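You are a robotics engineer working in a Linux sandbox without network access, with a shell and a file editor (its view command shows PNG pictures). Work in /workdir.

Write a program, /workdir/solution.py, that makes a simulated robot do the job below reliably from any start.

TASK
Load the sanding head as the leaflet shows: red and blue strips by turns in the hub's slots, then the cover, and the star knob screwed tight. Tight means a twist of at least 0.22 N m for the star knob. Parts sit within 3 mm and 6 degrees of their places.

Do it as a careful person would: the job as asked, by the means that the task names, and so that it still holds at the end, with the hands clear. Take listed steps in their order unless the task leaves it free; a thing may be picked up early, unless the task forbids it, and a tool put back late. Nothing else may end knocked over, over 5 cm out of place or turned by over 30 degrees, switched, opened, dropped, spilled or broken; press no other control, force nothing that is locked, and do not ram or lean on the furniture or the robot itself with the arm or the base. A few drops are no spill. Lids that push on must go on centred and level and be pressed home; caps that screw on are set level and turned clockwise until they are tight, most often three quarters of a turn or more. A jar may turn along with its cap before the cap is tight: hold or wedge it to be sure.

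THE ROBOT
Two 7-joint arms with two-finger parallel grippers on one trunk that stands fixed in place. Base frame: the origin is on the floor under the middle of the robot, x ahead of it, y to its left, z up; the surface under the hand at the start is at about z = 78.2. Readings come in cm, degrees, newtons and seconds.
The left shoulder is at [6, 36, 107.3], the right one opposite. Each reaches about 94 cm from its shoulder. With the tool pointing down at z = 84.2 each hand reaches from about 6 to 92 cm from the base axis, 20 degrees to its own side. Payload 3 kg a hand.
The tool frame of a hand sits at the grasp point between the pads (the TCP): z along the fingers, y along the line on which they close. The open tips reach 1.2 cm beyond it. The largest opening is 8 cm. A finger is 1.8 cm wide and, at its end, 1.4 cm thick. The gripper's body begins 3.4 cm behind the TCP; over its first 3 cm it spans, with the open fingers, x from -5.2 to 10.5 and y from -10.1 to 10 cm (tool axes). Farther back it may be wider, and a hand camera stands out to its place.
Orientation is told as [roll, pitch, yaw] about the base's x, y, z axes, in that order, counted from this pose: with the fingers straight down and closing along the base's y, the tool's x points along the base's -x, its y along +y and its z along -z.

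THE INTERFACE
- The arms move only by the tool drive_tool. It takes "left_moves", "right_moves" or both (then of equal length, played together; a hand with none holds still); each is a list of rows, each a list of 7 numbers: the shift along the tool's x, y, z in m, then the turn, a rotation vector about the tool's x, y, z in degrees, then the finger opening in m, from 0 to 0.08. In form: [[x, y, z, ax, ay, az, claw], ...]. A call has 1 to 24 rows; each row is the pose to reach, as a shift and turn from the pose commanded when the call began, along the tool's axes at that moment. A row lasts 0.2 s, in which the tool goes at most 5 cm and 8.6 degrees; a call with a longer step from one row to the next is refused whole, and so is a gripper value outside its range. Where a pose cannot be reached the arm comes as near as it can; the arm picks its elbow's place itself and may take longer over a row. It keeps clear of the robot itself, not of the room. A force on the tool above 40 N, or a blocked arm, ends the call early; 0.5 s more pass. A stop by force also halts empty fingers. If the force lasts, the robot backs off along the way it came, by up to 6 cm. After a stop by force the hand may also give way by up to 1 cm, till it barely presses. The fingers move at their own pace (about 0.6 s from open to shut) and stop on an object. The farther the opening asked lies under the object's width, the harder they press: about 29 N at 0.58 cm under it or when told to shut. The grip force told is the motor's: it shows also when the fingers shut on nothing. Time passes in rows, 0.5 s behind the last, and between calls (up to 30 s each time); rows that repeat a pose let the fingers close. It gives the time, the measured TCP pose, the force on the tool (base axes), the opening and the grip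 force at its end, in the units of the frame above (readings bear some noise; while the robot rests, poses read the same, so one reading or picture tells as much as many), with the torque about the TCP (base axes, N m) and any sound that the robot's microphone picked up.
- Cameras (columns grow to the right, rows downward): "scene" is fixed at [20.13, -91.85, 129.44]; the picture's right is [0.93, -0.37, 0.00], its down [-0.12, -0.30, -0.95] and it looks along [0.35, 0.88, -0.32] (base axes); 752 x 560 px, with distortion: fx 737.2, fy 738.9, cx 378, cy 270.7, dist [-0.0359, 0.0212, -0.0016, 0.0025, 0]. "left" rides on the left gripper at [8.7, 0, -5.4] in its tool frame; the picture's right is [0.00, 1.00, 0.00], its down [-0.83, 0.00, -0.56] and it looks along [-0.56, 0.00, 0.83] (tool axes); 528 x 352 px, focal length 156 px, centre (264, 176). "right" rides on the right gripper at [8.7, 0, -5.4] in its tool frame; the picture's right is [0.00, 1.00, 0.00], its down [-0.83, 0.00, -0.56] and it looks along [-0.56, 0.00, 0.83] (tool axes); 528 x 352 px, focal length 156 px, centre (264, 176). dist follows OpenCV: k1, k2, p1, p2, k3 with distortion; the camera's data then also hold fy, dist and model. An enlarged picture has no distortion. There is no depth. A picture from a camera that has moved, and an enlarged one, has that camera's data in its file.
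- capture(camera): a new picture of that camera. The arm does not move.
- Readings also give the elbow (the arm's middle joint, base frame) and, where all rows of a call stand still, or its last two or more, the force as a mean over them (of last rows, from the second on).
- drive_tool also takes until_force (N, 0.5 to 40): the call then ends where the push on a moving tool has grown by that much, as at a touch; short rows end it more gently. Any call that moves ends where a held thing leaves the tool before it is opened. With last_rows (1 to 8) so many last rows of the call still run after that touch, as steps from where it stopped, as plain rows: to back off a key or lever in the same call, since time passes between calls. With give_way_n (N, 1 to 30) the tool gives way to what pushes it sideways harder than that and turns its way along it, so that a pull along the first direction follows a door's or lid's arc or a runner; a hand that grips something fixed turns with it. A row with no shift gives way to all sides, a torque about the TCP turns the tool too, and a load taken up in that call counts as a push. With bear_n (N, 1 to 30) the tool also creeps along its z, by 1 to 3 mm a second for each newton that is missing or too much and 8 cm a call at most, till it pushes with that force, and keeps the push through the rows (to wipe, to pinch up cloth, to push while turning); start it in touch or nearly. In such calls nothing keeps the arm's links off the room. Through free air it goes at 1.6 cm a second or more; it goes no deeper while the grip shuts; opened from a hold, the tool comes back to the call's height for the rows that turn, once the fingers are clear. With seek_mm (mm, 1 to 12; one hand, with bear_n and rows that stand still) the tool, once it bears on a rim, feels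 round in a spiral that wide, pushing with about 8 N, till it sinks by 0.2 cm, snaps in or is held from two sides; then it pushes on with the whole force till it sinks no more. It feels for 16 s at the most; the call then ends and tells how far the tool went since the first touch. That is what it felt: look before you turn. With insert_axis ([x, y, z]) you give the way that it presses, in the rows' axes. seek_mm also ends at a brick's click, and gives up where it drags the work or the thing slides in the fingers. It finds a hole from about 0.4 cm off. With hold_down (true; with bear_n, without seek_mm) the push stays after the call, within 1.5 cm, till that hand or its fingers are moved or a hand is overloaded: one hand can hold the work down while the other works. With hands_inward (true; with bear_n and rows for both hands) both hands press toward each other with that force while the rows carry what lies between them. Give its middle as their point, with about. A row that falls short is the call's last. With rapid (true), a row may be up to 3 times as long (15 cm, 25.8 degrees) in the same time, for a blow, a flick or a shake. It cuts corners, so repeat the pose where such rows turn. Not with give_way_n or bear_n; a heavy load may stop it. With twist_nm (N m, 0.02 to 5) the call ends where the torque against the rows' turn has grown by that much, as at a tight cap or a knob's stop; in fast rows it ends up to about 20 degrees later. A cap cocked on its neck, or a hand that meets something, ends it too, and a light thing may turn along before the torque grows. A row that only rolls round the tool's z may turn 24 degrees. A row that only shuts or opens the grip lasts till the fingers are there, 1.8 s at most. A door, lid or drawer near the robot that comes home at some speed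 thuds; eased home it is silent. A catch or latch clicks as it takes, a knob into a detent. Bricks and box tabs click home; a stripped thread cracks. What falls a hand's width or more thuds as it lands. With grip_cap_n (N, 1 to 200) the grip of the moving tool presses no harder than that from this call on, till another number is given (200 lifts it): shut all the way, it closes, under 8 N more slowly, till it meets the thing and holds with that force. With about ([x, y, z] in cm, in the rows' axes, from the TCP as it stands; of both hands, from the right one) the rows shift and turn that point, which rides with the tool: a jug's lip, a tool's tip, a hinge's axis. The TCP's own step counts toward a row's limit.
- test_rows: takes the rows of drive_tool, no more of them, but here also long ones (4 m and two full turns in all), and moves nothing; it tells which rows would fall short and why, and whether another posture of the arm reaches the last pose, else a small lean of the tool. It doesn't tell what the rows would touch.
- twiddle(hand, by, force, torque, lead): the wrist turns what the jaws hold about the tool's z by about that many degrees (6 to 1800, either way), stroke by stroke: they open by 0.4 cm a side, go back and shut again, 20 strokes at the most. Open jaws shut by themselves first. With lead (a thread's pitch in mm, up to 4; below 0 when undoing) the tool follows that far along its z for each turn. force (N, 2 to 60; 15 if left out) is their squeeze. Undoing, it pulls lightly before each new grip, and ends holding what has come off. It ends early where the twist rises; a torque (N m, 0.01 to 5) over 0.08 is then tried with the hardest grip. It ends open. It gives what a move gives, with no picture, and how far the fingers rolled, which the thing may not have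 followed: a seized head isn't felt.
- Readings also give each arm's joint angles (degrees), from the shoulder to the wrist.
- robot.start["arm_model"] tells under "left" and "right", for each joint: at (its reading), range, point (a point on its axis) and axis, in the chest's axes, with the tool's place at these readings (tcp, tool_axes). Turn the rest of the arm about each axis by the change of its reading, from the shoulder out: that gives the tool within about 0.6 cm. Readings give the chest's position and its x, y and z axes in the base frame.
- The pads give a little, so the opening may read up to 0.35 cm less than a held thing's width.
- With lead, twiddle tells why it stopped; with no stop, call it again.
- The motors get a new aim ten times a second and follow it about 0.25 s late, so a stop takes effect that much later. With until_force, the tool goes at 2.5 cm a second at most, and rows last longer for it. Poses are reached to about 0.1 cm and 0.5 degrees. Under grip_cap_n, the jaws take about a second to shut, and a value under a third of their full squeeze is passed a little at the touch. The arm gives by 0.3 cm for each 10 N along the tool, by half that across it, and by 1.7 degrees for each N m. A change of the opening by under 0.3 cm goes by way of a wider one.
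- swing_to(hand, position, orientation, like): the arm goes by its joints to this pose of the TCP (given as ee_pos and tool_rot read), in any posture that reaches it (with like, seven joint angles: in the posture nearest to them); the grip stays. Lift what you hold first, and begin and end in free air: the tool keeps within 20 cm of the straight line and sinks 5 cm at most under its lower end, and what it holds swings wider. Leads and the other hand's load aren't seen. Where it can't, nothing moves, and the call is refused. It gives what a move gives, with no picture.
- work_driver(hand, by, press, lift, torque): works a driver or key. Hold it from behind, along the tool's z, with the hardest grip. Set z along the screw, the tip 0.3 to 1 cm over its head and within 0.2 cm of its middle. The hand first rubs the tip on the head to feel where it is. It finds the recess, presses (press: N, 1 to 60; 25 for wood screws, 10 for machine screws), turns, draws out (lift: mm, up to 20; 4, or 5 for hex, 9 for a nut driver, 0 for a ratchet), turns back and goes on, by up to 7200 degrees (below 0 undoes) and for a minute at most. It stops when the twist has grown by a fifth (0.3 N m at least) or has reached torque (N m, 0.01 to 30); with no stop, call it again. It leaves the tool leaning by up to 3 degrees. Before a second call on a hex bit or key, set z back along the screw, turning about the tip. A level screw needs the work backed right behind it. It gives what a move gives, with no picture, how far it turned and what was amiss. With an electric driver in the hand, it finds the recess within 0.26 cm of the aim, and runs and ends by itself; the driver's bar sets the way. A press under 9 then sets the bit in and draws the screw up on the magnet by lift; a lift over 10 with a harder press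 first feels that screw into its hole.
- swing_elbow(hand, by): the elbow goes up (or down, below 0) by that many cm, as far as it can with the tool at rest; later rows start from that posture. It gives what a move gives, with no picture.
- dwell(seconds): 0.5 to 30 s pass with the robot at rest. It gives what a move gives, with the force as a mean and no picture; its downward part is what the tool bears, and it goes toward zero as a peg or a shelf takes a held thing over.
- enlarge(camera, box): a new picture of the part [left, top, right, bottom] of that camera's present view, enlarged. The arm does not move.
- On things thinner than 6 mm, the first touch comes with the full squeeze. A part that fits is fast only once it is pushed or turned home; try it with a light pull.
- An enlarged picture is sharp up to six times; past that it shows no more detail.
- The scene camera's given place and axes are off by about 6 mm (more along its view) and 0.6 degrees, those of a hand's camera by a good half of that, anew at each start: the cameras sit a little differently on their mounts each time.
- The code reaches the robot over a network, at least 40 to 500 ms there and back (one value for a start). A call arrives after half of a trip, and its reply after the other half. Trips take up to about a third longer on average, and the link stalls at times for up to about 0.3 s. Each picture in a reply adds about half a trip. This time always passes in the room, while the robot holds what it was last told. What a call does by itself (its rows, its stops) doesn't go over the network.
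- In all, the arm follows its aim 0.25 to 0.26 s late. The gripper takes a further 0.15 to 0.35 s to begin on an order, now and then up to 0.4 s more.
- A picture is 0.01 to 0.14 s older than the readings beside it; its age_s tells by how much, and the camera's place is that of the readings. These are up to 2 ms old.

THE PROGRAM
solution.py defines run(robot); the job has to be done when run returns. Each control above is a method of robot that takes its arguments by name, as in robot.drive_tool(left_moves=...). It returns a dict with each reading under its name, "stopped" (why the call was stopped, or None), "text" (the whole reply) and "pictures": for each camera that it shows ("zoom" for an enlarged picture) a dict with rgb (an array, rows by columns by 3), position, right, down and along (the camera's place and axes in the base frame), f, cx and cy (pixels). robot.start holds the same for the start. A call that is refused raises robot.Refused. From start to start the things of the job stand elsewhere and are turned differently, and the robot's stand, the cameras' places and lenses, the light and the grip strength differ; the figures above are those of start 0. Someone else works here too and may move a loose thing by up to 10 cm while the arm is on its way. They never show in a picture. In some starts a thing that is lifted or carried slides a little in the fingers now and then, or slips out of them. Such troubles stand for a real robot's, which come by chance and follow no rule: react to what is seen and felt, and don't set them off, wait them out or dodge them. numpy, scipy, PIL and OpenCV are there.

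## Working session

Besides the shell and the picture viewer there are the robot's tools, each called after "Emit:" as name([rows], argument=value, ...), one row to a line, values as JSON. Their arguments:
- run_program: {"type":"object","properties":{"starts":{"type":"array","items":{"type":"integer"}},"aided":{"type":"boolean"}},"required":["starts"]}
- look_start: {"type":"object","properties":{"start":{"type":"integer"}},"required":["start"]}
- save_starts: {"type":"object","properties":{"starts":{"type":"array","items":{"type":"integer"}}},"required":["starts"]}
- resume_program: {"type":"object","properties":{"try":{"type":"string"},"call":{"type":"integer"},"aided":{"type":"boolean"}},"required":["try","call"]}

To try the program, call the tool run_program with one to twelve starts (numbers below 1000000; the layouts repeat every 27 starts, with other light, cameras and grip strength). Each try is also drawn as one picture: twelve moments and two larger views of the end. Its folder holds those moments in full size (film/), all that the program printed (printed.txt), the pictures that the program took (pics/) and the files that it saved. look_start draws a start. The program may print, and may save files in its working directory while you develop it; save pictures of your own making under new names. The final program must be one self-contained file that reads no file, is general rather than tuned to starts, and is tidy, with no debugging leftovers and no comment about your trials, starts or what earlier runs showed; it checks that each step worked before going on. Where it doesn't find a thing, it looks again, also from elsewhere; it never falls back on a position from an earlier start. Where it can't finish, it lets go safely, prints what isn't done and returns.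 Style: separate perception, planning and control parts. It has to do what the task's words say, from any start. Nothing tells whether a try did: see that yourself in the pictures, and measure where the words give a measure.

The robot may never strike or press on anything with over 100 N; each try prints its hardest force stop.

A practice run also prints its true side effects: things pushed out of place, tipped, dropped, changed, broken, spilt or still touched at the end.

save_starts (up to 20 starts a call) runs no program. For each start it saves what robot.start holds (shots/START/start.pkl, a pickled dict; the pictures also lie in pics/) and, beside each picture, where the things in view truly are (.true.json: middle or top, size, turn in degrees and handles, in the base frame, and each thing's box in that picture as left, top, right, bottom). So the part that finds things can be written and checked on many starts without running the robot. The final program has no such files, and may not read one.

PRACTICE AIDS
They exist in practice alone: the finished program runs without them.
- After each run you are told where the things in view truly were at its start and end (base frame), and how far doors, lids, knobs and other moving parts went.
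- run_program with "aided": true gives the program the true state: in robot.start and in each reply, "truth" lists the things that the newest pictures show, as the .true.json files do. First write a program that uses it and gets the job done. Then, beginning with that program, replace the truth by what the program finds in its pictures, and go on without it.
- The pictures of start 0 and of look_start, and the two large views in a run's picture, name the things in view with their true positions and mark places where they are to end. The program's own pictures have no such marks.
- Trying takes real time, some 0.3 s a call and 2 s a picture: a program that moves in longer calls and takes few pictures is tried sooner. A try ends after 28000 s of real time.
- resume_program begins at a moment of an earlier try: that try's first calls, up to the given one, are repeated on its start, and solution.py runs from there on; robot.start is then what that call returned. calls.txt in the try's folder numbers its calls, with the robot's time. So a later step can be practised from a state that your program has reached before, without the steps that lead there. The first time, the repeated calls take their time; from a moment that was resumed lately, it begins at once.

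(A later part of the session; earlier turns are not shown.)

```bash
cd /workdir && cat hook.py build.sh lg.sh resume.py t5.py; ls; nproc; df -h . | tail -1
```

```text
# ---- development hook (not part of the final program) ----
import pickle as _pk, time as _tm, sys as _sy, traceback as _tb, io as _io
np.set_printoptions(precision=2, suppress=True, linewidth=170)
_LOG = open('log.txt', 'w'); _T0 = _tm.time(); _S = dict(n=0, t=0, truth=None); _REC = []
_SH = {'hub': HUB, 'finger': FINGER, 'palm': PALM, **{f's{k}': v for k, v in SHAPES.items()}, **{f'b{k}': v for k, v in BOARDS.items()}}
class _P(_pk.Pickler):
    def persistent_id(self, o):
        if isinstance(o, Shape): return [k for k, v in _SH.items() if v is o][0]
    def reducer_override(self, o):
        if isinstance(o, View): return dict, ([('_', 'View')] + [(k, v) for k, v in o.__dict__.items() if k not in ('lab', 'tones')],)
        if isinstance(o, Thing): return dict, ([('_', 'Thing')] + list(o.__dict__.items()),)
        if isinstance(o, Relief): return dict, ([('_', 'Relief'), ('heights', o.heights.astype(np.float16))],)
        if isinstance(o, tuple) and hasattr(o, '_fields'): return dict, ([('_', type(o).__name__)] + list(o._asdict().items()),)
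        return NotImplemented
def _L(*a): print(f"[{_S['n']} t{_S['t']:.0f} r{_tm.time()-_T0:.0f}]", *a, file=_LOG, flush=True)
def _D(t): return f"{'hub' if t.shape is HUB else NAMES[t.look][:4]} {t.position} yaw {heading(t.pose[:3,0]):.1f} tilt {np.degrees(np.arccos(np.clip(t.pose[2,2],-1,1))):.1f}"
_print = print
def print(*a, **k):
    if 'file' not in k: _print(f"[{_S['n']}]", '>>>', *a, file=_LOG, flush=True); a = (f"[{_S['n']}]",) + a
    _print(*a, **k)
def _true(t):
    name = 'slotted hub' if t.shape is HUB else {RED: 'red', BLUE: 'blue', METAL: 'cover', BLACK: 'knob'}[t.look]
    T = _S['truth']; T = T.get('things') if isinstance(T, dict) else T
    c = [x for x in T or [] if name in x['name']]
    if not c: return ''
    x = min(c, key=lambda x: norm(x['centre'] - t.position)); return f" | err {t.position - x['centre']} true yaw {x['yaw']} tilt {x['tilt']}"
_bf = best_fit
def best_fit(guesses, views, others, slack=FREE, about=None):
    t, f = _bf(guesses, views, others, slack, about); who = _sy._getframe(1).f_code.co_name
    if who == 'track': who = _sy._getframe(2).f_code.co_name + ('+' if len(guesses) > 1 else '')
    if who not in ('standing_strips',):
        _REC.append(('fit', who, _S['n'], guesses, views, list(others), slack, about, t, _S['truth']))
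        d = min((gap(g.pose, t.pose) for g in guesses))
        _L(f'  #{len(_REC)-1} {who}', _D(t), '(%.2f %.2f %.2f)' % tuple(f), 'moved %.2f %.1f' % d + _true(t))
    return t, f
_lp = likely_places
def likely_places(*a):
    r = _lp(*a); _REC.append(('places', '', _S['n'], a, _S['truth'])); _L(f'  #{len(_REC)-1} places', a[0], [(round(float(a),2),*np.round(b,1).tolist()) for a,b in r[:6]]); return r
_rc = recognise
def recognise(*a):
    _REC.append(('recognise', '', _S['n'], a, _S['truth'])); _L(f'  #{len(_REC)-1} recognise'); return _rc(*a)
_nm = next_action
def next_action(bench, look):
    _REC.append(('plan', '', _S['n'], {k: (v.copy() if isinstance(v, (list, dict)) else v) for k, v in bench.__dict__.items()}, look, {s: a.mount_error for s, a in _S['job'].arms.items()}))
    t = _tm.time(); m = _nm(bench, look); t = _tm.time() - t; ln = lambda t: np.degrees(np.arccos(-t[2, 2].clip(-1, 1)))
    stray = [_D(x) for x in bench.loose_parts(look) if not in_pocket(x) and (not m or x is not m.thing)]
    if isinstance(m, Move):
        g = m.grasp; t0 = m.start @ g.tool; t1 = m.goal @ g.tool
        _L(f"PLAN #{len(_REC)-1} {m.side} w{g.width:.1f} c{g.cost} {_D(m.thing)} -> {m.place.seat if m.place.seat is not None else _D(m.thing.at(m.goal))} lean {ln(t0):.0f}/{ln(t1):.0f} spare {posture_at(m.side,t0).spare:.1f}/{posture_at(m.side,t1).spare:.1f} roll {roll_of(m.side,t0):.0f}/{roll_of(m.side,t1):.0f} {t:.0f}s", *(['STUCK', stray] if stray else []))
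    elif m: _L(f"PLAN #{len(_REC)-1} DRAG {m.side} {_D(m.thing)} by {m.shift} lean {ln(m.tool):.0f} {t:.0f}s")
    else: _L(f'PLAN #{len(_REC)-1} none', look, *(['STUCK', stray] if stray else []))
    return m
class _Robot:
    def __init__(s, r): s._r = r; s.start = r.start; s.Refused = r.Refused
    def __getattr__(s, name):
        def call(**k):
            try: o = getattr(s._r, name)(**k)
            except s.Refused as e: _L('REFUSED', name, e); raise
            _S['n'] += 1; _S['t'] = o.get('time_s', _S['t'])
            if o.get('truth'): _S['truth'] = o['truth']
            if name not in ('enlarge', 'capture'):
                side = k.get('hand') or ('left' if 'left_moves' in k else 'right'); f = _sy._getframe(1); who = []
                L = f.f_back.f_locals; err = ''
                if 'batch' in L: err = np.array(o[side + '_ee_pos']) - L['batch'][-1][:3, 3]
                while f and f.f_code.co_name not in ('work', 'advance', 'complete', 'run'): who += [f.f_code.co_name] * (f.f_code.co_name[0] not in '_<'); f = f.f_back
                _L('   ', '<'.join(who[:3]), side[0], len(k.get(side + '_moves', [])), o[side + '_ee_pos'], 'e', err, 'w', o[side + '_width'], 'F', o[side + '_force'], 'M', o[side + '_moment'], 'q7 %.0f elb %.0f' % (o[side + '_joint angles'][6], o[side + '_elbow'][2]), (o['stopped'] or '')[:50], 'SHORT' if 'out of reach' in o['text'] else '', ' '.join(l for l in o['text'].splitlines() if 'sound' in l.lower() or 'thud' in l or 'click' in l or 'crack' in l or 'felt' in l))
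            return o
        return call
_ji = Job.__init__
def _init(self, robot): _ji(self, robot); _S['job'] = self
Job.__init__ = _init
_run = run
def run(robot):
    try: _run(_Robot(robot))
    except Exception: print(_tb.format_exc()[-1200:])
    _L('mounts', [(s, a.mount_error[:3, 3], rotation_vector(a.mount_error)) for s, a in _S['job'].arms.items()])
    print('calls', _S['n'], 'robot s', _S['t'], 'real s', round(_tm.time() - _T0))
    with open('rec.pkl', 'wb') as f: _P(f).dump(_REC)
#!/bin/bash
cd /workdir; cat src/[a-e]_*.py > sol.py; cp sol.py solution.py; for f in "$@"; do cat $f >> solution.py; done
#!/bin/bash
# lg.sh run from to [pattern]
awk -F'[][ ]' -v a=$2 -v b=$3 '$2>=a && $2<=b' runs/$1/log.txt | grep -E "${4:-.}" | sed -E 's/ t[0-9]+ r[0-9]+\]/]/; s/ +/ /g; s/glide<//; s/stopped in row/STOP/; s/\((right|left) hand\): //; s/true yaw/T/' | cut -c1-${W:-170}
# resume.py run planrecord -> res.py (append after hook.py)
from dev import *
import sys,zlib,base64
R=rec(sys.argv[1]); r=R[int(sys.argv[2])]; assert r[0]=='plan'; b=r[3]
st=dict(hub=b['hub'].pose.tolist(),boards=[([k for k,v in BOARDS.items() if v is t.shape][0],t.pose.tolist()) for t in b['boards']],loose=[(int(t.look),t.pose.tolist()) for t in b['loose']],pockets=[p.tolist() for p in b['pockets']],fitted={int(k):float(v) for k,v in b['fitted'].items()},clutter=base64.b64encode(zlib.compress(b['clutter'].heights.tobytes())).decode(),mount={k:v.tolist() for k,v in r[5].items()})
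open('res.py','w').write(f'''
_ST={st!r}
def _restore(self):
    b=self.bench; A=np.array; import zlib,base64
    b.hub=Thing(HUB,A(_ST['hub']),METAL); b.boards=[Thing(BOARDS[k],A(p)) for k,p in _ST['boards']]; b.loose=[part(k,A(p)) for k,p in _ST['loose']]
    b.pockets=[A(p) for p in _ST['pockets']]; b.fitted=dict(_ST['fitted'])
    b.clutter=Relief(np.frombuffer(zlib.decompress(base64.b64decode(_ST['clutter'])),np.float32).reshape(Relief().heights.shape).copy())
    for s,m in _ST['mount'].items(): self.arms[s].mount_error=A(m)
Job.find_hub=_restore; Job.survey=lambda self:None
_ri=_Robot.__init__
def _rinit(s,r):
    _ri(s,r); s.start=dict(r.dwell(seconds=0.5)); s.start['pictures']={{c:r.capture(camera=c)['pictures'][c] for c in SIDES}}; _S['n']={r[2]}+3
_Robot.__init__=_rinit
''')
print('call',r[2])
from dev import *
import sys
def bench_of(s):
    T=truth(s); b=Bench()
    st=[part(RED if 'red' in t['name'] else BLUE,frame(t['centre'][:2]+[POCKET_Z])@turn(Z,t['yaw'])) for t in T if 'strip' in t['name']]
    h=[t['centre'] for t in T if t['name']=='slotted hub']
    m=np.mean([a.position for a in st],0); c=h[0][:2] if h else (round((m[0]-2.5)/5)*5+2.5,round(m[1]/5)*5)
    b.hub=Thing(HUB,frame((*c,86.8))@turn(Z,-90),METAL); b.boards=boards_under(st,b.hub); b.loose=st
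    for t in T:
        if 'cover' in t['name']: b.loose.append(part(METAL,frame(t['centre'])))
        if 'knob' in t['name']: b.loose.append(part(BLACK,frame(t['centre'])@turn(Z,t['yaw'])@turn(X,t['tilt'])))
    return b
ln=lambda t:np.degrees(np.arccos(-t[2,2].clip(-1,1)))
def M(m):
    if isinstance(m,Drag): return f"DRAG {m.side[0]} {m.thing.position.round(1)} by {m.shift.round(1)} lean {ln(m.tool):.0f}"
    g=m.grasp; t0=m.start@g.tool; t1=m.goal@g.tool
    return f"{m.side[0]} w{g.width:.1f} c{g.cost} ({m.thing.position[0]:.0f},{m.thing.position[1]:.0f})->{m.place.seat if m.place.seat is not None else D(m.thing.at(m.goal))} lean {ln(t0):.0f}/{ln(t1):.0f} sp {posture_at(m.side,t0).spare:.1f}/{posture_at(m.side,t1).spare:.1f}"
def do(b,m):
    b.loose.remove(m.thing)
    if isinstance(m,Drag): b.loose.append(m.thing.at(frame(m.shift)@m.thing.pose)); return
    if in_pocket(m.thing): b.note_pocket(m.thing)
    if m.place.seat is None: b.loose.append(m.thing.at(m.goal))
    else: b.fitted[m.place.seat]=SEATS[m.place.seat].pose
if __name__=='__main__':
  for s in map(int,sys.argv[1:]):
    b=bench_of(s); t=time.time(); print('start',s,b.hub.position); n=0
    for look in (RED,BLUE,METAL,BLACK):
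        for _ in range(12):
            if not b.open_seats(look): break
            m=next_action(b,look)
            if m is None: print('   NONE',look,len(b.loose_parts(look))); break
            n+=1
            if isinstance(m,Drag) or m.place.seat is None or look==BLACK: print('  ',NAMES[look][:4],M(m))
            do(b,m)
    if KNOB in b.fitted:
        b.fitted[KNOB]=raised(b.fitted[KNOB],0.7); r=screwing_pose(b); print('   screw',r and (r[0],posture_at(*r).spare.round(2),roll_of(*r).round()), 'press',[bool(pressing_pose(b,k)) for k in (10,)])
    print('  moves',n,'time',time.time()-t)
build.sh
cal0.py
cal1.py
cal2.py
col0.py
dev.py
fit0.py
fix14.pkl
fix17.pkl
fix2.pkl
fix2b.pkl
fix3.pkl
hook.py
lay.py
lg.sh
lib0.py
m.png
m2.png
m3.png
mont.py
pics
res.py
resume.py
runs
shots
sol.py
solution.py
src
src_v1
st0.py
start0
summ.py
t1.py
t2.py
t3.py
t4.py
t5.py
t6.py
t7.py
t8.py
truth.py
tune.py
x1.py
x2.py
x3.py
x4.py
2
/dev/vda        252G  2.3G   79G   3% /
```

```bash
cd /workdir && sed -i "s/fitted={int(k):float(v) for k,v in b\['fitted'\].items()}/fitted={int(k):v.tolist() for k,v in b['fitted'].items()}/; s/b.fitted=dict(_ST\['fitted'\])/b.fitted={{k:A(v) for k,v in _ST['fitted'].items()}}/" resume.py && cat dev.py && ./build.sh hook.py
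```

```text
from sol import *
import pickle,time
from mont import mont
from lib0 import rot_of
from truth import truth,start
np.set_printoptions(precision=2,suppress=True,linewidth=170)
def oldview(x,fix=np.zeros(6)):
    side=x[1]; r=x[2]; pics=x[3]['pictures']; tool=frame(r[side+'_ee_pos'],rot_of(r[side+'_tool_rot']))
    v=View(pics.get('zoom') or pics[side],nudge(fix),gripper_things(tool,r[side+'_width'])); v.tool=tool; return v
def overlay(v,things,others=(),k=2):
    im=cv2.resize(v.rgb,None,fx=k,fy=k,interpolation=cv2.INTER_CUBIC)
    for t in things:
        _,px,_,side=visible_edges(t,v,[o for o in list(others)+list(things) if o is not t])
        for p,s in zip(px,side): cv2.circle(im,tuple(np.round((p+.5)*k-.5).astype(int).tolist()),1 if k>1 else 0,(0,255,0) if s else (255,255,0),-1)
    return im
def F(f): return '(%.2f %.2f %.2f)'%tuple(f)
def D(t): return f'{t.position} yaw {heading(t.pose[:3,0]):.1f} tilt {np.degrees(np.arccos(np.clip(t.pose[2,2],-1,1))):.1f}'
def reliefim(r): return cv2.applyColorMap(np.clip((r.heights-77)*14,0,255).astype(np.uint8),cv2.COLORMAP_TURBO)[...,::-1].copy()
_SH = {'hub': HUB, 'finger': FINGER, 'palm': PALM, **{f's{k}': v for k, v in SHAPES.items()}, **{f'b{k}': v for k, v in BOARDS.items()}}
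class _U(pickle.Unpickler):
    def persistent_load(self,k): return _SH[k]
def _conv(o,memo):
    if id(o) in memo: return memo[id(o)]
    r=o
    if isinstance(o,dict):
        d={k:_conv(v,memo) for k,v in o.items()}; k=d.pop('_',None); r=d
        if k in('View','Thing'): r=object.__new__(globals()[k]); r.__dict__.update(d)
        elif k=='Relief': r=Relief(np.where(d['heights']<78.3,np.float32(BENCH_Z),d['heights'].astype(np.float32)))
    elif isinstance(o,(list,tuple)): r=type(o)(_conv(v,memo) for v in o)
    memo[id(o)]=r; return r
def rec(run): o=_U(open(f'/workdir/runs/{run}/rec.pkl','rb')).load(); return _conv(o,{})
def evim(v,look): return np.repeat(((v.evidence(look)+1)*127).astype(np.uint8)[...,None],3,2)
```

Emit:
run_program(starts=[2,3,7,16], aided=true)

```text
start 2: the program ran to its end; ended at 1095 s after 382 calls; force stops 0; side effects: none; picture: runs/016_start2/film.png
truly, at the start (base frame, cm): red sanding strip middle [62.0, 15.3, 81.6], turned -84.0 degrees; blue sanding strip middle [66.5, 15.8, 81.6], turned -84.0 degrees; red sanding strip middle [75.7, 16.8, 81.6], turned -84.0 degrees; blue sanding strip middle [71.1, 16.3, 81.6], turned -84.0 degrees; red sanding strip middle [63.1, -16.2, 81.6], turned -101.0 degrees; blue sanding strip middle [80.3, 17.3, 81.6], turned -84.0 degrees; red sanding strip middle [67.6, -17.1, 81.6], turned -101.0 degrees; blue sanding strip middle [58.6, -15.3, 81.6], turned -101.0 degrees; red sanding strip middle [72.1, -18.1, 81.6], turned -101.0 degrees; blue sanding strip middle [76.6, -19.0, 81.6], turned -101.0 degrees; hub cover middle [63.1, 24.1, 79.9], turned -103.0 degrees; star knob middle [62.7, -24.0, 80.4], turned 49.0 degrees; parts board middle [66.7, -21.6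, 79.3], turned -101.0 degrees; parts board middle [70.6, 20.8, 79.3], turned -84.0 degrees; slotted hub middle [67.5, 0.0, 83.8], turned -90.0 degrees; rough wooden holder middle [63.5, 42.0, 81.4], turned -160.0 degrees
truly, at the end (base frame, cm): red sanding strip middle [62.6, -1.6, 84.2], turned -162.0 degrees; blue sanding strip middle [62.6, 1.6, 84.2], turned 162.0 degrees; red sanding strip middle [70.8, 4.2, 84.2], turned 54.0 degrees; blue sanding strip middle [72.7, 1.6, 84.2], turned 18.0 degrees; red sanding strip middle [64.5, 4.3, 84.2], turned 126.0 degrees; blue sanding strip middle [67.6, 5.3, 84.2], turned 90.0 degrees; red sanding strip middle [67.6, -5.3, 84.2], turned -90.0 degrees; blue sanding strip middle [64.5, -4.3, 84.2], turned -126.0 degrees; red sanding strip middle [72.6, -1.7, 84.2], turned -18.0 degrees; blue sanding strip middle [70.7, -4.3, 84.2], turned -54.0 degrees; hub cover middle [67.7, 0.0, 87.6], turned -111.0 degrees; star knob middle [67.6, 0.0, 89.7], turned 51.0 degrees; rough wooden holder middle [63.5, 42.0, 81.4], turned -160.0 degrees; speed dial middle [68.9, -46.8, 80.7], turned to 90.0 degrees (shut 0.0, open 180.0); rough wooden holder middle [70.0, 59.0, 81.4], turned -110.0 degrees; rough wooden holder middle [72.0, 44.0, 81.4], turned -162.0 degrees
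truly, parts that move: grinder switch slides from 0 (shut) to 12 (open) mm: -0 at the start, -0 to -0 on the way, -0 at the end; speed dial turns from 0 (shut) to 180 (open) degrees: 90 at the start, 90 to 90 on the way, 90 at the end
[382] Done: all parts are home, and the star knob is tightened to 0.39 N m.
[382] calls 382 robot s 1095.4 real s 1605

start 3: the program ran to its end; ended at 1053 s after 309 calls; force stops 0; side effects: none; picture: runs/016_start3/film.png
truly, at the start (base frame, cm): red sanding strip middle [68.9, 15.4, 81.6], turned -84.0 degrees; blue sanding strip middle [73.5, 15.9, 81.6], turned -84.0 degrees; red sanding strip middle [82.6, 16.8, 81.6], turned -84.0 degrees; blue sanding strip middle [78.1, 16.4, 81.6], turned -84.0 degrees; red sanding strip middle [74.3, -15.5, 81.6], turned -95.0 degrees; blue sanding strip middle [87.2, 17.3, 81.6], turned -84.0 degrees; red sanding strip middle [78.9, -15.9, 81.6], turned -95.0 degrees; blue sanding strip middle [69.7, -15.1, 81.6], turned -95.0 degrees; red sanding strip middle [83.5, -16.4, 81.6], turned -95.0 degrees; blue sanding strip middle [88.1, -16.8, 81.6], turned -95.0 degrees; hub cover middle [73.0, 25.4, 79.9], turned 174.0 degrees; star knob middle [71.5, -28.8, 80.4], turned 53.0 degrees; parts board middle [77.6, 20.8, 79.3], turned -84.0 degrees; parts board middle [78.5, -20.4, 79.3], turned -95.0 degrees; rough wooden holder middle [73.5, 42.0, 81.4], turned -160.0 degrees; slotted hub middle [77.5, 0.0, 83.8], turned -90.0 degrees
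truly, at the end (base frame, cm): red sanding strip middle [72.3, -1.3, 84.2], turned -166.0 degrees; blue sanding strip middle [77.8, 5.2, 84.2], turned 86.0 degrees; red sanding strip middle [80.9, 4.0, 84.2], turned 50.0 degrees; blue sanding strip middle [82.6, 1.2, 84.2], turned 14.0 degrees; red sanding strip middle [74.6, 4.4, 84.2], turned 122.0 degrees; blue sanding strip middle [72.5, 2.0, 84.2], turned 158.0 degrees; red sanding strip middle [77.0, -5.4, 84.2], turned -94.0 degrees; blue sanding strip middle [74.0, -4.1, 84.2], turned -130.0 degrees; red sanding strip middle [82.3, -2.1, 84.2], turned -22.0 degrees; blue sanding strip middle [80.2, -4.6, 84.2], turned -58.0 degrees; hub cover middle [77.4, -0.1, 87.6], turned -164.0 degrees; star knob middle [77.4, -0.1, 89.7], turned 1.0 degrees; rough wooden holder middle [73.5, 42.0, 81.4], turned -160.0 degrees
truly, parts that move: grinder switch slides from 0 (shut) to 12 (open) mm: -0 at the start, -0 to -0 on the way, -0 at the end; speed dial turns from 0 (shut) to 180 (open) degrees: 90 at the start, 90 to 90 on the way, 90 at the end
[309] Done: all parts are home, and the star knob is tightened to 0.44 N m.
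[309] calls 309 robot s 1052.9 real s 1350

start 7: the program ran to its end; ended at 833 s after 333 calls; force stops 0; side effects: none; picture: runs/016_start7/film.png
truly, at the start (base frame, cm): red sanding strip middle [60.4, 11.6, 81.6], turned -92.0 degrees; blue sanding strip middle [65.0, 11.4, 81.6], turned -92.0 degrees; red sanding strip middle [74.2, 11.0, 81.6], turned -92.0 degrees; blue sanding strip middle [69.6, 11.2, 81.6], turned -92.0 degrees; red sanding strip middle [61.8, -19.1, 81.6], turned -92.0 degrees; blue sanding strip middle [78.8, 10.8, 81.6], turned -92.0 degrees; red sanding strip middle [66.4, -19.3, 81.6], turned -92.0 degrees; blue sanding strip middle [57.2, -19.0, 81.6], turned -92.0 degrees; red sanding strip middle [71.0, -19.5, 81.6], turned -92.0 degrees; blue sanding strip middle [75.6, -19.6, 81.6], turned -92.0 degrees; hub cover middle [63.1, 20.7, 79.9], turned 90.0 degrees; star knob middle [58.6, -35.6, 79.7], turned 137.0 degrees; rough wooden holder middle [63.5, 37.0, 81.4], turned -160.0 degrees; parts board middle [69.8, 15.7, 79.3], turned -92.0 degrees; rough wooden holder middle [72.0, 39.0, 81.4], turned -162.0 degrees; parts board middle [66.3, -23.8, 79.3], turned -92.0 degrees
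truly, at the end (base frame, cm): red sanding strip middle [64.4, -0.7, 84.2], turned 126.0 degrees; blue sanding strip middle [70.6, -9.3, 84.2], turned -54.0 degrees; red sanding strip middle [70.6, -0.7, 84.2], turned 54.0 degrees; blue sanding strip middle [62.5, -3.4, 84.2], turned 162.0 degrees; red sanding strip middle [62.5, -6.7, 84.2], turned -162.0 degrees; blue sanding strip middle [72.5, -3.4, 84.2], turned 18.0 degrees; red sanding strip middle [67.5, -10.3, 84.2], turned -90.0 degrees; blue sanding strip middle [64.4, -9.3, 84.2], turned -126.0 degrees; red sanding strip middle [72.5, -6.6, 84.2], turned -18.0 degrees; blue sanding strip middle [67.5, 0.3, 84.2], turned 90.0 degrees; hub cover middle [67.5, -4.9, 87.6], turned 77.0 degrees; star knob middle [58.6, -35.6, 79.7], turned 137.0 degrees; rough wooden holder middle [63.5, 37.0, 81.4], turned -160.0 degrees; speed dial middle [68.9, -51.8, 80.7], turned to 90.0 degrees (shut 0.0, open 180.0); rough wooden holder middle [70.0, 54.0, 81.4], turned -110.0 degrees; hand brush middle [67.0, 73.0, 82.1], turned -82.0 degrees
truly, parts that move: grinder switch slides from 0 (shut) to 12 (open) mm: -0 at the start, -0 to -0 on the way, -0 at the end; speed dial turns from 0 (shut) to 180 (open) degrees: 90 at the start, 90 to 90 on the way, 90 at the end
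[332] Giving up: no way was found to go on.
[333] Not done: star knob.
[333] calls 333 robot s 832.7 real s 1040

start 16: the program ran to its end; ended at 2458 s after 1039 calls; force stops 0; side effects: none; picture: runs/016_start16/film.png
truly, at the start (base frame, cm): red sanding strip middle [70.5, 7.1, 81.6], turned -92.0 degrees; blue sanding strip middle [75.1, 6.9, 81.6], turned -92.0 degrees; red sanding strip middle [84.3, 6.5, 81.6], turned -92.0 degrees; blue sanding strip middle [79.7, 6.7, 81.6], turned -92.0 degrees; red sanding strip middle [71.6, -24.9, 81.6], turned -93.0 degrees; blue sanding strip middle [88.9, 6.3, 81.6], turned -92.0 degrees; red sanding strip middle [76.2, -25.1, 81.6], turned -93.0 degrees; blue sanding strip middle [67.0, -24.6, 81.6], turned -93.0 degrees; red sanding strip middle [80.8, -25.3, 81.6], turned -93.0 degrees; blue sanding strip middle [85.4, -25.6, 81.6], turned -93.0 degrees; hub cover middle [82.6, 15.8, 79.9], turned 154.0 degrees; star knob middle [68.6, -39.5, 80.4], turned 132.0 degrees; parts board middle [79.9, 11.2, 79.3], turned -92.0 degrees; rough wooden holder middle [73.5, 32.0, 81.4], turned -160.0 degrees; rough wooden holder middle [82.0, 34.0, 81.4], turned -162.0 degrees; slotted hub middle [77.5, -10.0, 83.8], turned -90.0 degrees
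truly, at the end (base frame, cm): red sanding strip middle [74.4, -5.7, 84.2], turned 126.0 degrees; blue sanding strip middle [77.5, -4.7, 84.2], turned 90.0 degrees; red sanding strip middle [84.2, 6.7, 81.6], turned -92.0 degrees; blue sanding strip middle [80.7, -14.3, 84.3], turned -54.0 degrees; red sanding strip middle [77.5, -15.3, 84.2], turned -90.0 degrees; blue sanding strip middle [72.5, -8.4, 84.2], turned 162.0 degrees; red sanding strip middle [82.5, -11.7, 84.2], turned -18.0 degrees; blue sanding strip middle [82.6, -8.4, 84.2], turned 18.0 degrees; red sanding strip middle [80.6, -5.7, 84.2], turned 54.0 degrees; blue sanding strip middle [74.4, -14.3, 84.2], turned -126.0 degrees; hub cover middle [82.5, 15.9, 79.9], turned 154.0 degrees; star knob middle [68.6, -39.5, 80.4], turned 132.0 degrees; rough wooden holder middle [73.5, 32.0, 81.4], turned -160.0 degrees; hand brush middle [77.0, 68.0, 82.1], turned -82.0 degrees; rough wooden holder middle [80.0, 49.0, 81.4], turned -110.0 degrees
truly, parts that move: grinder switch slides from 0 (shut) to 12 (open) mm: -0 at the start, -0 to -0 on the way, -0 at the end; speed dial turns from 0 (shut) to 180 (open) degrees: 90 at the start, 90 to 90 on the way, 90 at the end
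[153] Setback: the hub is not where it was.
[225] Setback: the hub is not where it was.
[281] Setback: the hub is not where it was.
[332] Setback: the hub is not where it was.
[404] Setback: the hub is not where it was.
[457] Setback: the hub is not where it was.
[540] Setback: the hub is not where it was.
[595] Setback: the hub is not where it was.
[668] Setback: the hub is not where it was.
[734] Setback: the hub is not where it was.
[809] Setback: the hub is not where it was.
[863] Setback: the hub is not where it was.
[917] Setback: the hub is not where it was.
[1036] Giving up: no way was found to go on.
[1039] Not done: red strip in slot 9, star knob.
[1039] calls 1039 robot s 2458.4 real s 2714
```

View /workdir/runs/016_start2/film.png

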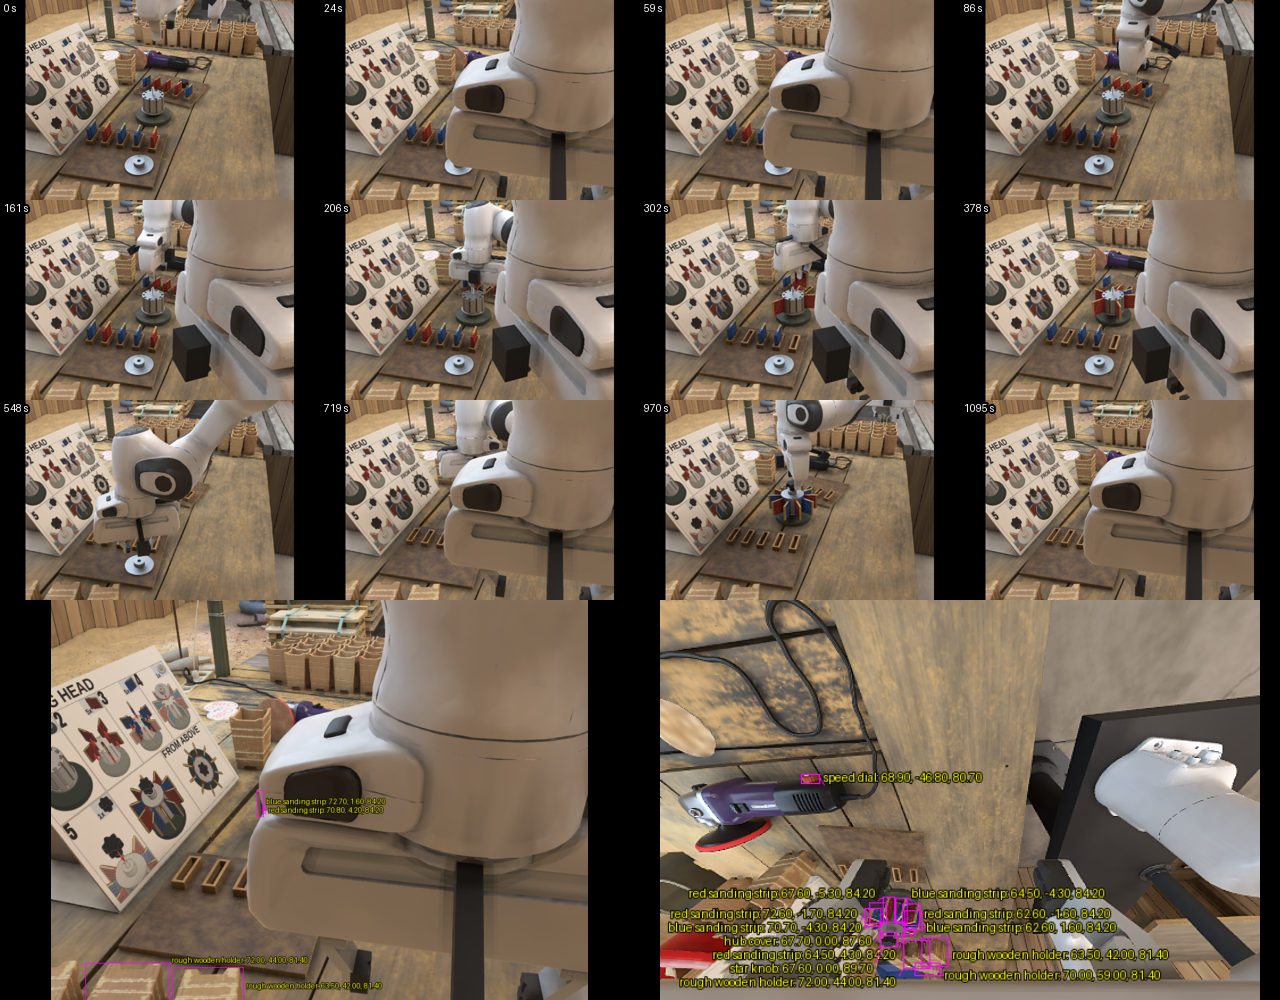

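```bash
cd /workdir; W=220 ./lg.sh 016_start7 0 400 'PLAN|>>>|recogn|places' | tail -30; echo; W=220 ./lg.sh 016_start16 0 1100 'PLAN|>>>' | head -50
```

```text
[270] #104 recognise star [63.05 -4.91 81.6 ] yaw 125.2 tilt 97.1 (0.48 0.47 0.94) moved 0.27 8.4 | err [ 4.45 30.69 1.9 ] T 137.0 tilt 59
[270] #105 recognise star [63.11 -4.93 81.69] yaw 116.2 tilt 91.9 (0.44 0.42 0.94) moved 0.11 8.7 | err [ 4.51 30.67 1.99] T 137.0 tilt 59
[270] #106 recognise+ star [62.81 -4.67 82.12] yaw 126.3 tilt 96.9 (0.59 0.56 0.78) moved 0.29 2.1 | err [ 4.21 30.93 2.42] T 137.0 tilt 59
[270] PLAN #107 none 3 STUCK ['star [62.81 -4.67 82.12] yaw 126.3 tilt 96.9']
[290] #110 places 3 [(0.24, 66.5, -0.4, 80.6), (0.14, 63.0, -2.9, 80.6), (0.1, 66.5, -3.9, 87.5), (0.1, 80.0, -40.4, 81.7), (0.09, 60.0, 11.6, 81.7), (0.07, 56.0, 1.6, 78.8)]
[298] #111 recognise
[298] #112 recognise star [63.89 -4.51 79.48] yaw -70.7 tilt 89.1 (0.40 0.43 1.00) moved 0.21 19.8 | err [ 5.29 31.09 -0.22] T 137.0 tilt 59
[298] #113 recognise star [64.02 -4.61 79.52] yaw -67.6 tilt 82.4 (0.33 0.26 1.00) moved 0.18 6.7 | err [ 5.42 30.99 -0.18] T 137.0 tilt 59
[298] #114 recognise star [64.13 -4.5 79.82] yaw -63.6 tilt 75.5 (0.41 0.29 1.00) moved 0.34 7.7 | err [ 5.53 31.1 0.12] T 137.0 tilt 59
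[298] #115 recognise+ star [63.62 -4.27 78.3 ] yaw -72.1 tilt 83.9 (0.52 0.52 0.89) moved 0.91 7.0 | err [ 5.02 31.33 -1.4 ] T 137.0 tilt 59
[304] #116 recognise
[304] #117 recognise star [68.59 -5.45 85.06] yaw -11.6 tilt 73.9 (0.13 0.27 1.00) moved 0.42 1.5 | err [ 9.99 30.15 5.36] T 137.0 tilt 59
[304] #118 recognise star [68.54 -7.07 85.81] yaw 176.5 tilt 108.5 (0.35 0.39 0.89) moved 0.55 10.9 | err [ 9.94 28.53 6.11] T 137.0 tilt 59
[304] #119 recognise star [68.61 -7.01 85.9 ] yaw 179.6 tilt 113.2 (0.24 0.30 0.86) moved 0.13 10.0 | err [10.01 28.59 6.2 ] T 137.0 tilt 59
[304] #120 recognise+ star [68.68 -6.79 85.53] yaw 179.6 tilt 110.6 (0.36 0.35 0.95) moved 0.48 4.1 | err [10.08 28.81 5.83] T 137.0 tilt 59
[312] #121 recognise
[312] #122 recognise star [56.35 -1.69 76.26] yaw 76.2 tilt 56.9 (0.10 0.11 0.16) moved 0.09 15.4 | err [-2.25 33.91 -3.44] T 137.0 tilt 59
[312] #123 recognise star [57.75 -1.75 77.43] yaw -96.8 tilt 119.4 (0.31 0.24 0.12) moved 0.49 12.6 | err [-0.85 33.85 -2.27] T 137.0 tilt 59
[312] #124 recognise star [57.73 -1.71 77.46] yaw -97.6 tilt 119.5 (0.31 0.25 0.12) moved 0.05 1.5 | err [-0.87 33.89 -2.24] T 137.0 tilt 59
[312] #125 recognise+ star [57.73 -1.71 77.46] yaw -97.7 tilt 119.5 (0.31 0.25 0.12) moved 0.76 1.7 | err [-0.87 33.89 -2.24] T 137.0 tilt 59
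[326] #126 places 3 [(0.22, 58.5, -35.9, 79.6), (0.16, 66.0, -3.4, 87.5), (0.14, 75.5, -54.4, 78.8), (0.13, 69.5, -9.4, 81.7), (0.09, 71.0, -53.9, 78.8), (0.09, 89.0, -54.9, 80.6)]
[332] #127 recognise
[332] #128 recognise star [70.07 -7.95 78.34] yaw 166.8 tilt 37.9 (0.77 0.61 1.00) moved 0.52 78.7 | err [11.47 27.65 -1.36] T 137.0 tilt 59
[332] #129 recognise star [70.17 -7.86 78.5 ] yaw 168.2 tilt 47.2 (0.61 0.51 1.00) moved 0.21 10.1 | err [11.57 27.74 -1.2 ] T 137.0 tilt 59
[332] #130 recognise star [70. -8.09 78.4 ] yaw 157.2 tilt 63.9 (0.73 0.60 1.00) moved 0.30 21.5 | err [11.4 27.51 -1.3 ] T 137.0 tilt 59
[332] #131 recognise+ star [69.72 -7.99 77.93] yaw 162.4 tilt 48.5 (0.90 0.73 1.00) moved 0.12 4.3 | err [11.12 27.61 -1.77] T 137.0 tilt 59
[332] PLAN #132 none 3 STUCK ['star [69.72 -7.99 77.93] yaw 162.4 tilt 48.5']
[332] >>> Giving up: no way was found to go on.
[333] >>> Not done: star knob.
[333] >>> calls 333 robot s 832.7 real s 1040

[76] PLAN #35 right w0.7 c0.0 red [ 71.55 -24.84 81.58] yaw -92.6 tilt 0.5 -> 0 lean 0/0 spare 14.1/6.4 roll -33/-29 1s
[96] PLAN #44 right w0.7 c0.0 red [70.55 7.07 81.56] yaw -92.8 tilt 0.1 -> 6 lean 0/0 spare 3.3/6.1 roll -9/123 0s
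[117] PLAN #52 right w0.7 c0.0 red [ 76.17 -25.07 81.59] yaw -92.7 tilt 0.2 -> 2 lean 5/5 spare 9.4/1.4 roll -29/-98 0s
[137] PLAN #61 right w0.7 c0.0 red [ 80.76 -25.3 81.57] yaw -92.5 tilt 0.2 -> 4 lean 5/5 spare 4.9/1.6 roll 150/11 0s
[153] >>> Setback: the hub is not where it was.
[190] PLAN #74 right w5.2 c3.0 red [ 80.56 -25.29 81.6 ] yaw -92.9 tilt 0.1 -> 4 lean 10/10 spare 1.7/1.9 roll 55/-71 0s
[206] PLAN #79 none 1
[206] PLAN #80 left w0.7 c0.0 blue [79.75 6.69 81.55] yaw -92.4 tilt 0.2 -> 7 lean 5/5 spare 0.6/2.8 roll 23/118 1s
[225] >>> Setback: the hub is not where it was.
[243] PLAN #88 none 1
[262] PLAN #94 right w0.7 c0.0 blue [ 67.03 -24.58 81.56] yaw -93.1 tilt 0.2 -> 5 lean 5/5 spare 19.0/1.9 roll 141/-18 1s
[281] >>> Setback: the hub is not where it was.
[299] PLAN #102 none 1
[318] PLAN #108 right w0.7 c0.0 blue [ 66.91 -24.63 81.55] yaw -93.0 tilt 0.3 -> 1 lean 0/0 spare 18.7/2.7 roll -32/-65 1s
[332] >>> Setback: the hub is not where it was.
[350] PLAN #116 none 1
[369] PLAN #122 right w0.7 c0.0 blue [ 66.95 -24.52 81.6 ] yaw -93.2 tilt 0.1 -> 3 lean 5/5 spare 18.2/0.9 roll -25/-133 1s
[390] PLAN #131 none 1
[390] PLAN #132 right w5.2 c3.0 blue [ 85.37 -25.53 81.56] yaw -92.8 tilt 0.2 -> 1 lean 10/10 spare 4.0/6.5 roll 57/21 1s
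[404] >>> Setback: the hub is not where it was.
[422] PLAN #140 none 1
[441] PLAN #146 left w5.2 c3.0 blue [79.78 6.69 81.56] yaw -92.4 tilt 0.2 -> 7 lean 10/10 spare 4.5/2.0 roll -68/36 1s
[457] >>> Setback: the hub is not where it was.
[475] PLAN #154 none 1
[494] PLAN #160 left w5.2 c3.0 blue [75.15 6.9 81.54] yaw -92.3 tilt 0.3 -> 5 lean 10/10 spare 2.3/1.6 roll -64/102 1s
[516] PLAN #169 none 1
[516] PLAN #170 left w0.7 c0.0 blue [79.8 6.62 81.55] yaw -92.5 tilt 0.2 -> 7 lean 0/0 spare 1.0/1.4 roll 25/119 1s
[540] >>> Setback: the hub is not where it was.
[559] PLAN #181 none 1
[578] PLAN #188 right w5.2 c3.0 blue [ 85.45 -25.58 81.59] yaw -92.6 tilt 0.0 -> 1 lean 10/10 spare 3.9/6.0 roll 57/21 1s
[595] >>> Setback: the hub is not where it was.
[613] PLAN #196 none 1
[632] PLAN #202 right w5.2 c3.0 blue [ 85.52 -25.54 81.57] yaw -92.5 tilt 0.1 -> 9 lean 10/10 spare 3.8/10.8 roll 57/108 1s
[647] PLAN #208 none 1
[647] PLAN #209 left w5.2 c3.0 blue [88.93 6.3 81.54] yaw -92.5 tilt 0.2 -> 7 lean 35/35 spare 1.5/2.7 roll 101/-125 1s
[668] >>> Setback: the hub is not where it was.
[687] PLAN #217 none 1
[706] PLAN #223 left w0.7 c0.0 blue [79.96 6.62 81.55] yaw -92.5 tilt 0.1 -> blue [57.33 0. 80.65] yaw -90.0 tilt 0.0 lean 5/5 spare 1.5/18.6 roll 29/16 1s
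[717] PLAN #226 none 1
[717] PLAN #227 right w0.7 c0.0 blue [57.33 0. 80.65] yaw -90.0 tilt 0.0 -> 1 lean 0/0 spare 18.1/3.1 roll -10/-65 1s
[734] >>> Setback: the hub is not where it was.
[753] PLAN #235 none 1
[773] PLAN #241 right w0.7 c0.0 blue [57.42 0.09 80.66] yaw -89.4 tilt 0.0 -> 1 lean 0/0 spare 18.0/3.1 roll -11/-65 1s
[790] PLAN #247 none 1
[790] PLAN #248 left w5.2 c3.0 blue [88.92 6.4 81.55] yaw -91.8 tilt 0.2 -> 7 lean 35/35 spare 1.5/2.6 roll -80/55 1s
[809] >>> Setback: the hub is not where it was.
[827] PLAN #256 none 1
[846] PLAN #262 left w5.2 c3.0 blue [88.98 6.54 81.54] yaw -91.7 tilt 0.3 -> 7 lean 35/35 spare 1.4/2.5 roll -80/55 1s
[863] >>> Setback: the hub is not where it was.
[881] PLAN #270 none 1
```

```bash
cd /workdir && W=200 ./lg.sh 016_start7 0 265 'star|places|>>>' | head -40; echo; W=200 ./lg.sh 016_start16 0 480 'track_hub' | head -44
```

```text
[43] #6 places 1 [(0.39, 74.0, 11.0, 82.6), (0.36, 71.0, -18.5, 82.6), (0.24, 66.5, -18.0, 82.6), (0.24, 60.0, 11.5, 82.6), (0.15, 61.5, -18.0, 82.6)]
[43] #7 places 2 [(0.39, 78.5, 11.0, 82.6), (0.38, 75.5, -19.0, 82.6), (0.25, 69.5, 11.5, 82.6), (0.18, 57.0, -18.0, 82.6), (0.13, 65.0, 12.5, 82.6)]
[43] #8 places 4 [(0.15, 63.5, 19.5, 79.6), (0.07, 67.5, -5.5, 87.5)]
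[58] #18 places 3 [(0.38, 68.0, -48.0, 78.8), (0.38, 74.0, -50.0, 81.7), (0.35, 70.0, -1.0, 80.6), (0.28, 58.5, -35.5, 79.6), (0.22, 68.5, -9.0, 81.7), (0.18, 62.5, -4.0, 80.6)]
[66] #20 recognise star [70.47 -1.93 80.19] yaw 132.1 tilt 71.6 (0.36 0.31 0.98) moved 0.23 13.4 | err [11.87 33.67 0.49] T 137.0 tilt 59
[66] #21 recognise star [70.51 -1.97 80.12] yaw 132.1 tilt 71.4 (0.32 0.29 0.99) moved 0.09 0.2 | err [11.91 33.63 0.42] T 137.0 tilt 59
[66] #22 recognise star [70.52 -1.99 80.11] yaw 131.9 tilt 71.2 (0.31 0.28 0.99) moved 0.03 0.3 | err [11.92 33.61 0.41] T 137.0 tilt 59
[66] #23 recognise+ star [70.5 -1.96 80.14] yaw 132.1 tilt 71.4 (0.33 0.29 0.98) moved 0.78 0.1 | err [11.9 33.64 0.44] T 137.0 tilt 59
[72] #25 recognise star [69.68 -8.37 78.8 ] yaw -162.8 tilt 38.1 (0.47 0.32 1.00) moved 0.76 27.0 | err [11.08 27.23 -0.9 ] T 137.0 tilt 59
[72] #26 recognise star [69.74 -8.25 78.57] yaw -151.5 tilt 38.2 (0.69 0.45 1.00) moved 0.26 8.9 | err [11.14 27.35 -1.13] T 137.0 tilt 59
[72] #27 recognise star [69.74 -8.25 78.57] yaw -151.3 tilt 37.9 (0.73 0.46 1.00) moved 0.01 0.4 | err [11.14 27.35 -1.13] T 137.0 tilt 59
[72] #28 recognise+ star [70.28 -7.78 78.7 ] yaw -145.0 tilt 41.8 (0.56 0.33 1.00) moved 0.58 6.4 | err [11.68 27.82 -1. ] T 137.0 tilt 59
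[243] PLAN #98 none 3 STUCK ['star [69.74 -8.25 78.57] yaw -151.3 tilt 37.9']
[249] #100 check_seat star [67.57 -4.89 90.44] yaw -53.3 tilt 0.2 (0.22 0.28 0.17) moved 0.15 6.5 | err [ 8.97 30.71 10.74] T 137.0 tilt 59
[261] #101 places 3 [(0.25, 66.5, -0.4, 80.6), (0.15, 63.0, -2.9, 80.6), (0.11, 66.5, -3.9, 87.5), (0.11, 80.0, -40.4, 81.7), (0.09, 69.5, 10.1, 79.6), (0.08, 60.0, 11.6, 81.7)]

[83] #38 track_hub cove [ 77.63 -10.09 82.19] yaw -32.3 tilt 3.9 (0.27 0.93 0.00) moved 0.16 0.1 | err [ -4.97 -25.89 2.29] T 154.0 tilt 0
[83] #39 track_hub+ cove [ 77.46 -10.32 82.19] yaw -33.1 tilt 3.9 (0.86 0.54 0.07) moved 0.44 0.8 | err [ -5.14 -26.12 2.29] T 154.0 tilt 0
[96] #41 track_hub cove [77.41 -9.75 82.2 ] yaw -33.6 tilt 3.9 (0.53 0.46 0.69) moved 0.57 1.4 | err [ -5.19 -25.55 2.3 ] T 154.0 tilt 0
[96] #42 track_hub+ cove [77.35 -9.76 82.2 ] yaw -31.4 tilt 3.9 (0.67 0.53 0.70) moved 0.50 0.8 | err [ -5.25 -25.56 2.3 ] T 154.0 tilt 0
[104] #47 track_hub cove [77.39 -9.65 82.2 ] yaw -31.3 tilt 3.9 (0.95 0.92 1.00) moved 0.17 0.9 | err [ -5.11 -25.45 2.3 ] T 154.0 tilt 0
[117] #49 track_hub cove [ 77.68 -10.08 82.19] yaw -31.3 tilt 3.9 (0.79 0.64 0.92) moved 0.49 1.0 | err [ -4.82 -25.88 2.29] T 154.0 tilt 0
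[117] #50 track_hub+ cove [ 77.68 -10.08 82.19] yaw -32.2 tilt 3.9 (0.78 0.64 0.94) moved 0.43 0.0 | err [ -4.82 -25.88 2.29] T 154.0 tilt 0
[124] #56 track_hub cove [77.72 -9.95 82.19] yaw -31.8 tilt 3.9 (1.00 0.94 0.80) moved 0.18 0.4 | err [ -4.78 -25.75 2.29] T 154.0 tilt 0
[137] #58 track_hub cove [77.36 -9.73 82.2 ] yaw -31.9 tilt 3.9 (0.76 0.49 0.64) moved 0.59 0.3 | err [ -5.14 -25.53 2.3 ] T 154.0 tilt 0
[137] #59 track_hub+ cove [ 77.24 -10.06 82.19] yaw -32.5 tilt 3.9 (0.79 0.77 0.82) moved 0.27 0.3 | err [ -5.26 -25.86 2.29] T 154.0 tilt 0
[145] #64 track_hub cove [ 77.44 -10.01 82.19] yaw -32.3 tilt 3.9 (0.00 0.00 0.00) moved 0.00 0.0 | err [ -5.06 -25.81 2.29] T 154.0 tilt 0
[145] #65 track_hub+ cove [ 76.54 -10.01 82.19] yaw -32.3 tilt 3.9 (0.00 0.00 0.76) moved 0.00 0.0 | err [ -5.96 -25.81 2.29] T 154.0 tilt 0
[171] #67 track_hub cove [77.42 -9.74 82.19] yaw -32.1 tilt 3.9 (0.65 0.62 0.76) moved 0.35 0.2 | err [ -5.08 -25.54 2.29] T 154.0 tilt 0
[171] #68 track_hub+ cove [77.62 -9.87 82.19] yaw -32.9 tilt 3.9 (0.62 0.69 0.82) moved 0.14 0.7 | err [ -4.88 -25.67 2.29] T 154.0 tilt 0
[199] #77 track_hub cove [77.67 -9.87 82.19] yaw -33.6 tilt 3.9 (0.92 0.89 0.62) moved 0.19 1.3 | err [ -4.83 -25.67 2.29] T 154.0 tilt 0
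[216] #83 track_hub cove [77.87 -9.82 82.19] yaw -32.3 tilt 3.9 (0.00 0.00 0.00) moved 0.00 0.0 | err [ -4.63 -25.62 2.29] T 154.0 tilt 0
[216] #84 track_hub+ cove [79.2 -9.35 82.19] yaw -32.0 tilt 3.9 (0.50 0.50 0.02) moved 0.60 0.3 | err [ -3.3 -25.15 2.29] T 154.0 tilt 0
[243] #86 track_hub cove [ 77.79 -10.12 82.2 ] yaw -30.9 tilt 3.9 (0.60 0.51 0.60) moved 0.13 1.4 | err [ -4.71 -25.92 2.3 ] T 154.0 tilt 0
[243] #87 track_hub+ cove [ 77.35 -10.08 82.21] yaw -30.4 tilt 3.9 (0.75 0.73 0.42) moved 0.38 1.8 | err [ -5.15 -25.88 2.31] T 154.0 tilt 0
[273] #97 track_hub cove [ 77.55 -10.02 82.19] yaw -32.3 tilt 3.9 (0.00 0.00 0.00) moved 0.00 0.0 | err [ -4.95 -25.82 2.29] T 154.0 tilt 0
[273] #98 track_hub+ cove [ 76.62 -10.88 82.19] yaw -32.3 tilt 3.9 (0.00 0.00 0.95) moved 0.05 0.0 | err [ -5.88 -26.68 2.29] T 154.0 tilt 0
[299] #100 track_hub cove [ 77.71 -10.03 82.19] yaw -32.6 tilt 3.9 (0.70 0.65 0.29) moved 0.16 0.4 | err [ -4.79 -25.83 2.29] T 154.0 tilt 0
[299] #101 track_hub+ cove [ 77.71 -10.04 82.2 ] yaw -32.2 tilt 3.9 (0.72 0.71 0.29) moved 0.16 0.0 | err [ -4.79 -25.84 2.3 ] T 154.0 tilt 0
[325] #111 track_hub cove [77.91 -9.98 82.19] yaw -32.3 tilt 3.9 (0.00 0.07 0.00) moved 0.00 0.0 | err [ -4.59 -25.78 2.29] T 154.0 tilt 0
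[325] #112 track_hub+ cove [ 76.82 -10.57 82.19] yaw -32.6 tilt 3.9 (0.20 0.20 0.00) moved 0.37 0.3 | err [ -5.68 -26.37 2.29] T 154.0 tilt 0
[350] #114 track_hub cove [ 77.7 -10. 82.19] yaw -32.7 tilt 3.9 (0.64 0.66 0.22) moved 0.03 0.5 | err [ -4.8 -25.8 2.29] T 154.0 tilt 0
[350] #115 track_hub+ cove [ 77.29 -10.05 82.2 ] yaw -33.2 tilt 3.9 (0.65 0.78 0.47) moved 0.43 0.9 | err [ -5.21 -25.85 2.3 ] T 154.0 tilt 0
[377] #125 track_hub cove [77.7 -9.86 82.19] yaw -32.9 tilt 3.9 (0.70 0.83 0.30) moved 0.25 0.6 | err [ -4.8 -25.66 2.29] T 154.0 tilt 0
[377] #126 track_hub+ cove [77.7 -9.86 82.19] yaw -32.9 tilt 3.9 (0.70 0.83 0.30) moved 0.25 0.6 | err [ -4.8 -25.66 2.29] T 154.0 tilt 0
[390] #128 track_hub cove [77.37 -9.7 82.2 ] yaw -32.4 tilt 3.9 (0.64 0.45 0.38) moved 0.55 0.1 | err [ -5.13 -25.5 2.3 ] T 154.0 tilt 0
[390] #129 track_hub+ cove [ 77.25 -10.04 82.19] yaw -32.5 tilt 3.9 (0.77 0.79 0.81) moved 0.34 0.3 | err [ -5.25 -25.84 2.29] T 154.0 tilt 0
[397] #135 track_hub cove [77.45 -9.99 82.19] yaw -32.3 tilt 3.9 (0.00 0.00 0.00) moved 0.00 0.0 | err [ -5.05 -25.79 2.29] T 154.0 tilt 0
[397] #136 track_hub+ cove [ 75.97 -10.12 82.19] yaw -32.4 tilt 3.9 (0.13 0.13 0.33) moved 0.59 0.2 | err [ -6.53 -25.92 2.29] T 154.0 tilt 0
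[422] #138 track_hub cove [77.34 -9.8 82.2 ] yaw -34.0 tilt 3.9 (0.65 0.64 0.33) moved 0.36 1.7 | err [ -5.16 -25.6 2.3 ] T 154.0 tilt 0
[422] #139 track_hub+ cove [77.35 -9.79 82.2 ] yaw -32.1 tilt 3.9 (0.75 0.77 0.30) moved 0.36 0.2 | err [ -5.15 -25.59 2.3 ] T 154.0 tilt 0
[450] #149 track_hub cove [77.55 -9.74 82.19] yaw -32.3 tilt 3.9 (0.00 0.00 0.00) moved 0.00 0.0 | err [ -4.95 -25.54 2.29] T 154.0 tilt 0
[450] #150 track_hub+ cove [76.65 -9.74 82.19] yaw -32.3 tilt 3.9 (0.00 0.00 0.07) moved 0.00 0.0 | err [ -5.85 -25.54 2.29] T 154.0 tilt 0
[475] #152 track_hub cove [77.46 -9.81 82.18] yaw -31.4 tilt 3.9 (0.85 0.91 0.42) moved 0.32 0.9 | err [ -5.14 -25.61 2.28] T 154.0 tilt 0
[475] #153 track_hub+ cove [77.45 -9.82 82.19] yaw -31.9 tilt 3.9 (0.88 0.91 0.41) moved 0.32 0.3 | err [ -5.15 -25.62 2.29] T 154.0 tilt 0
```

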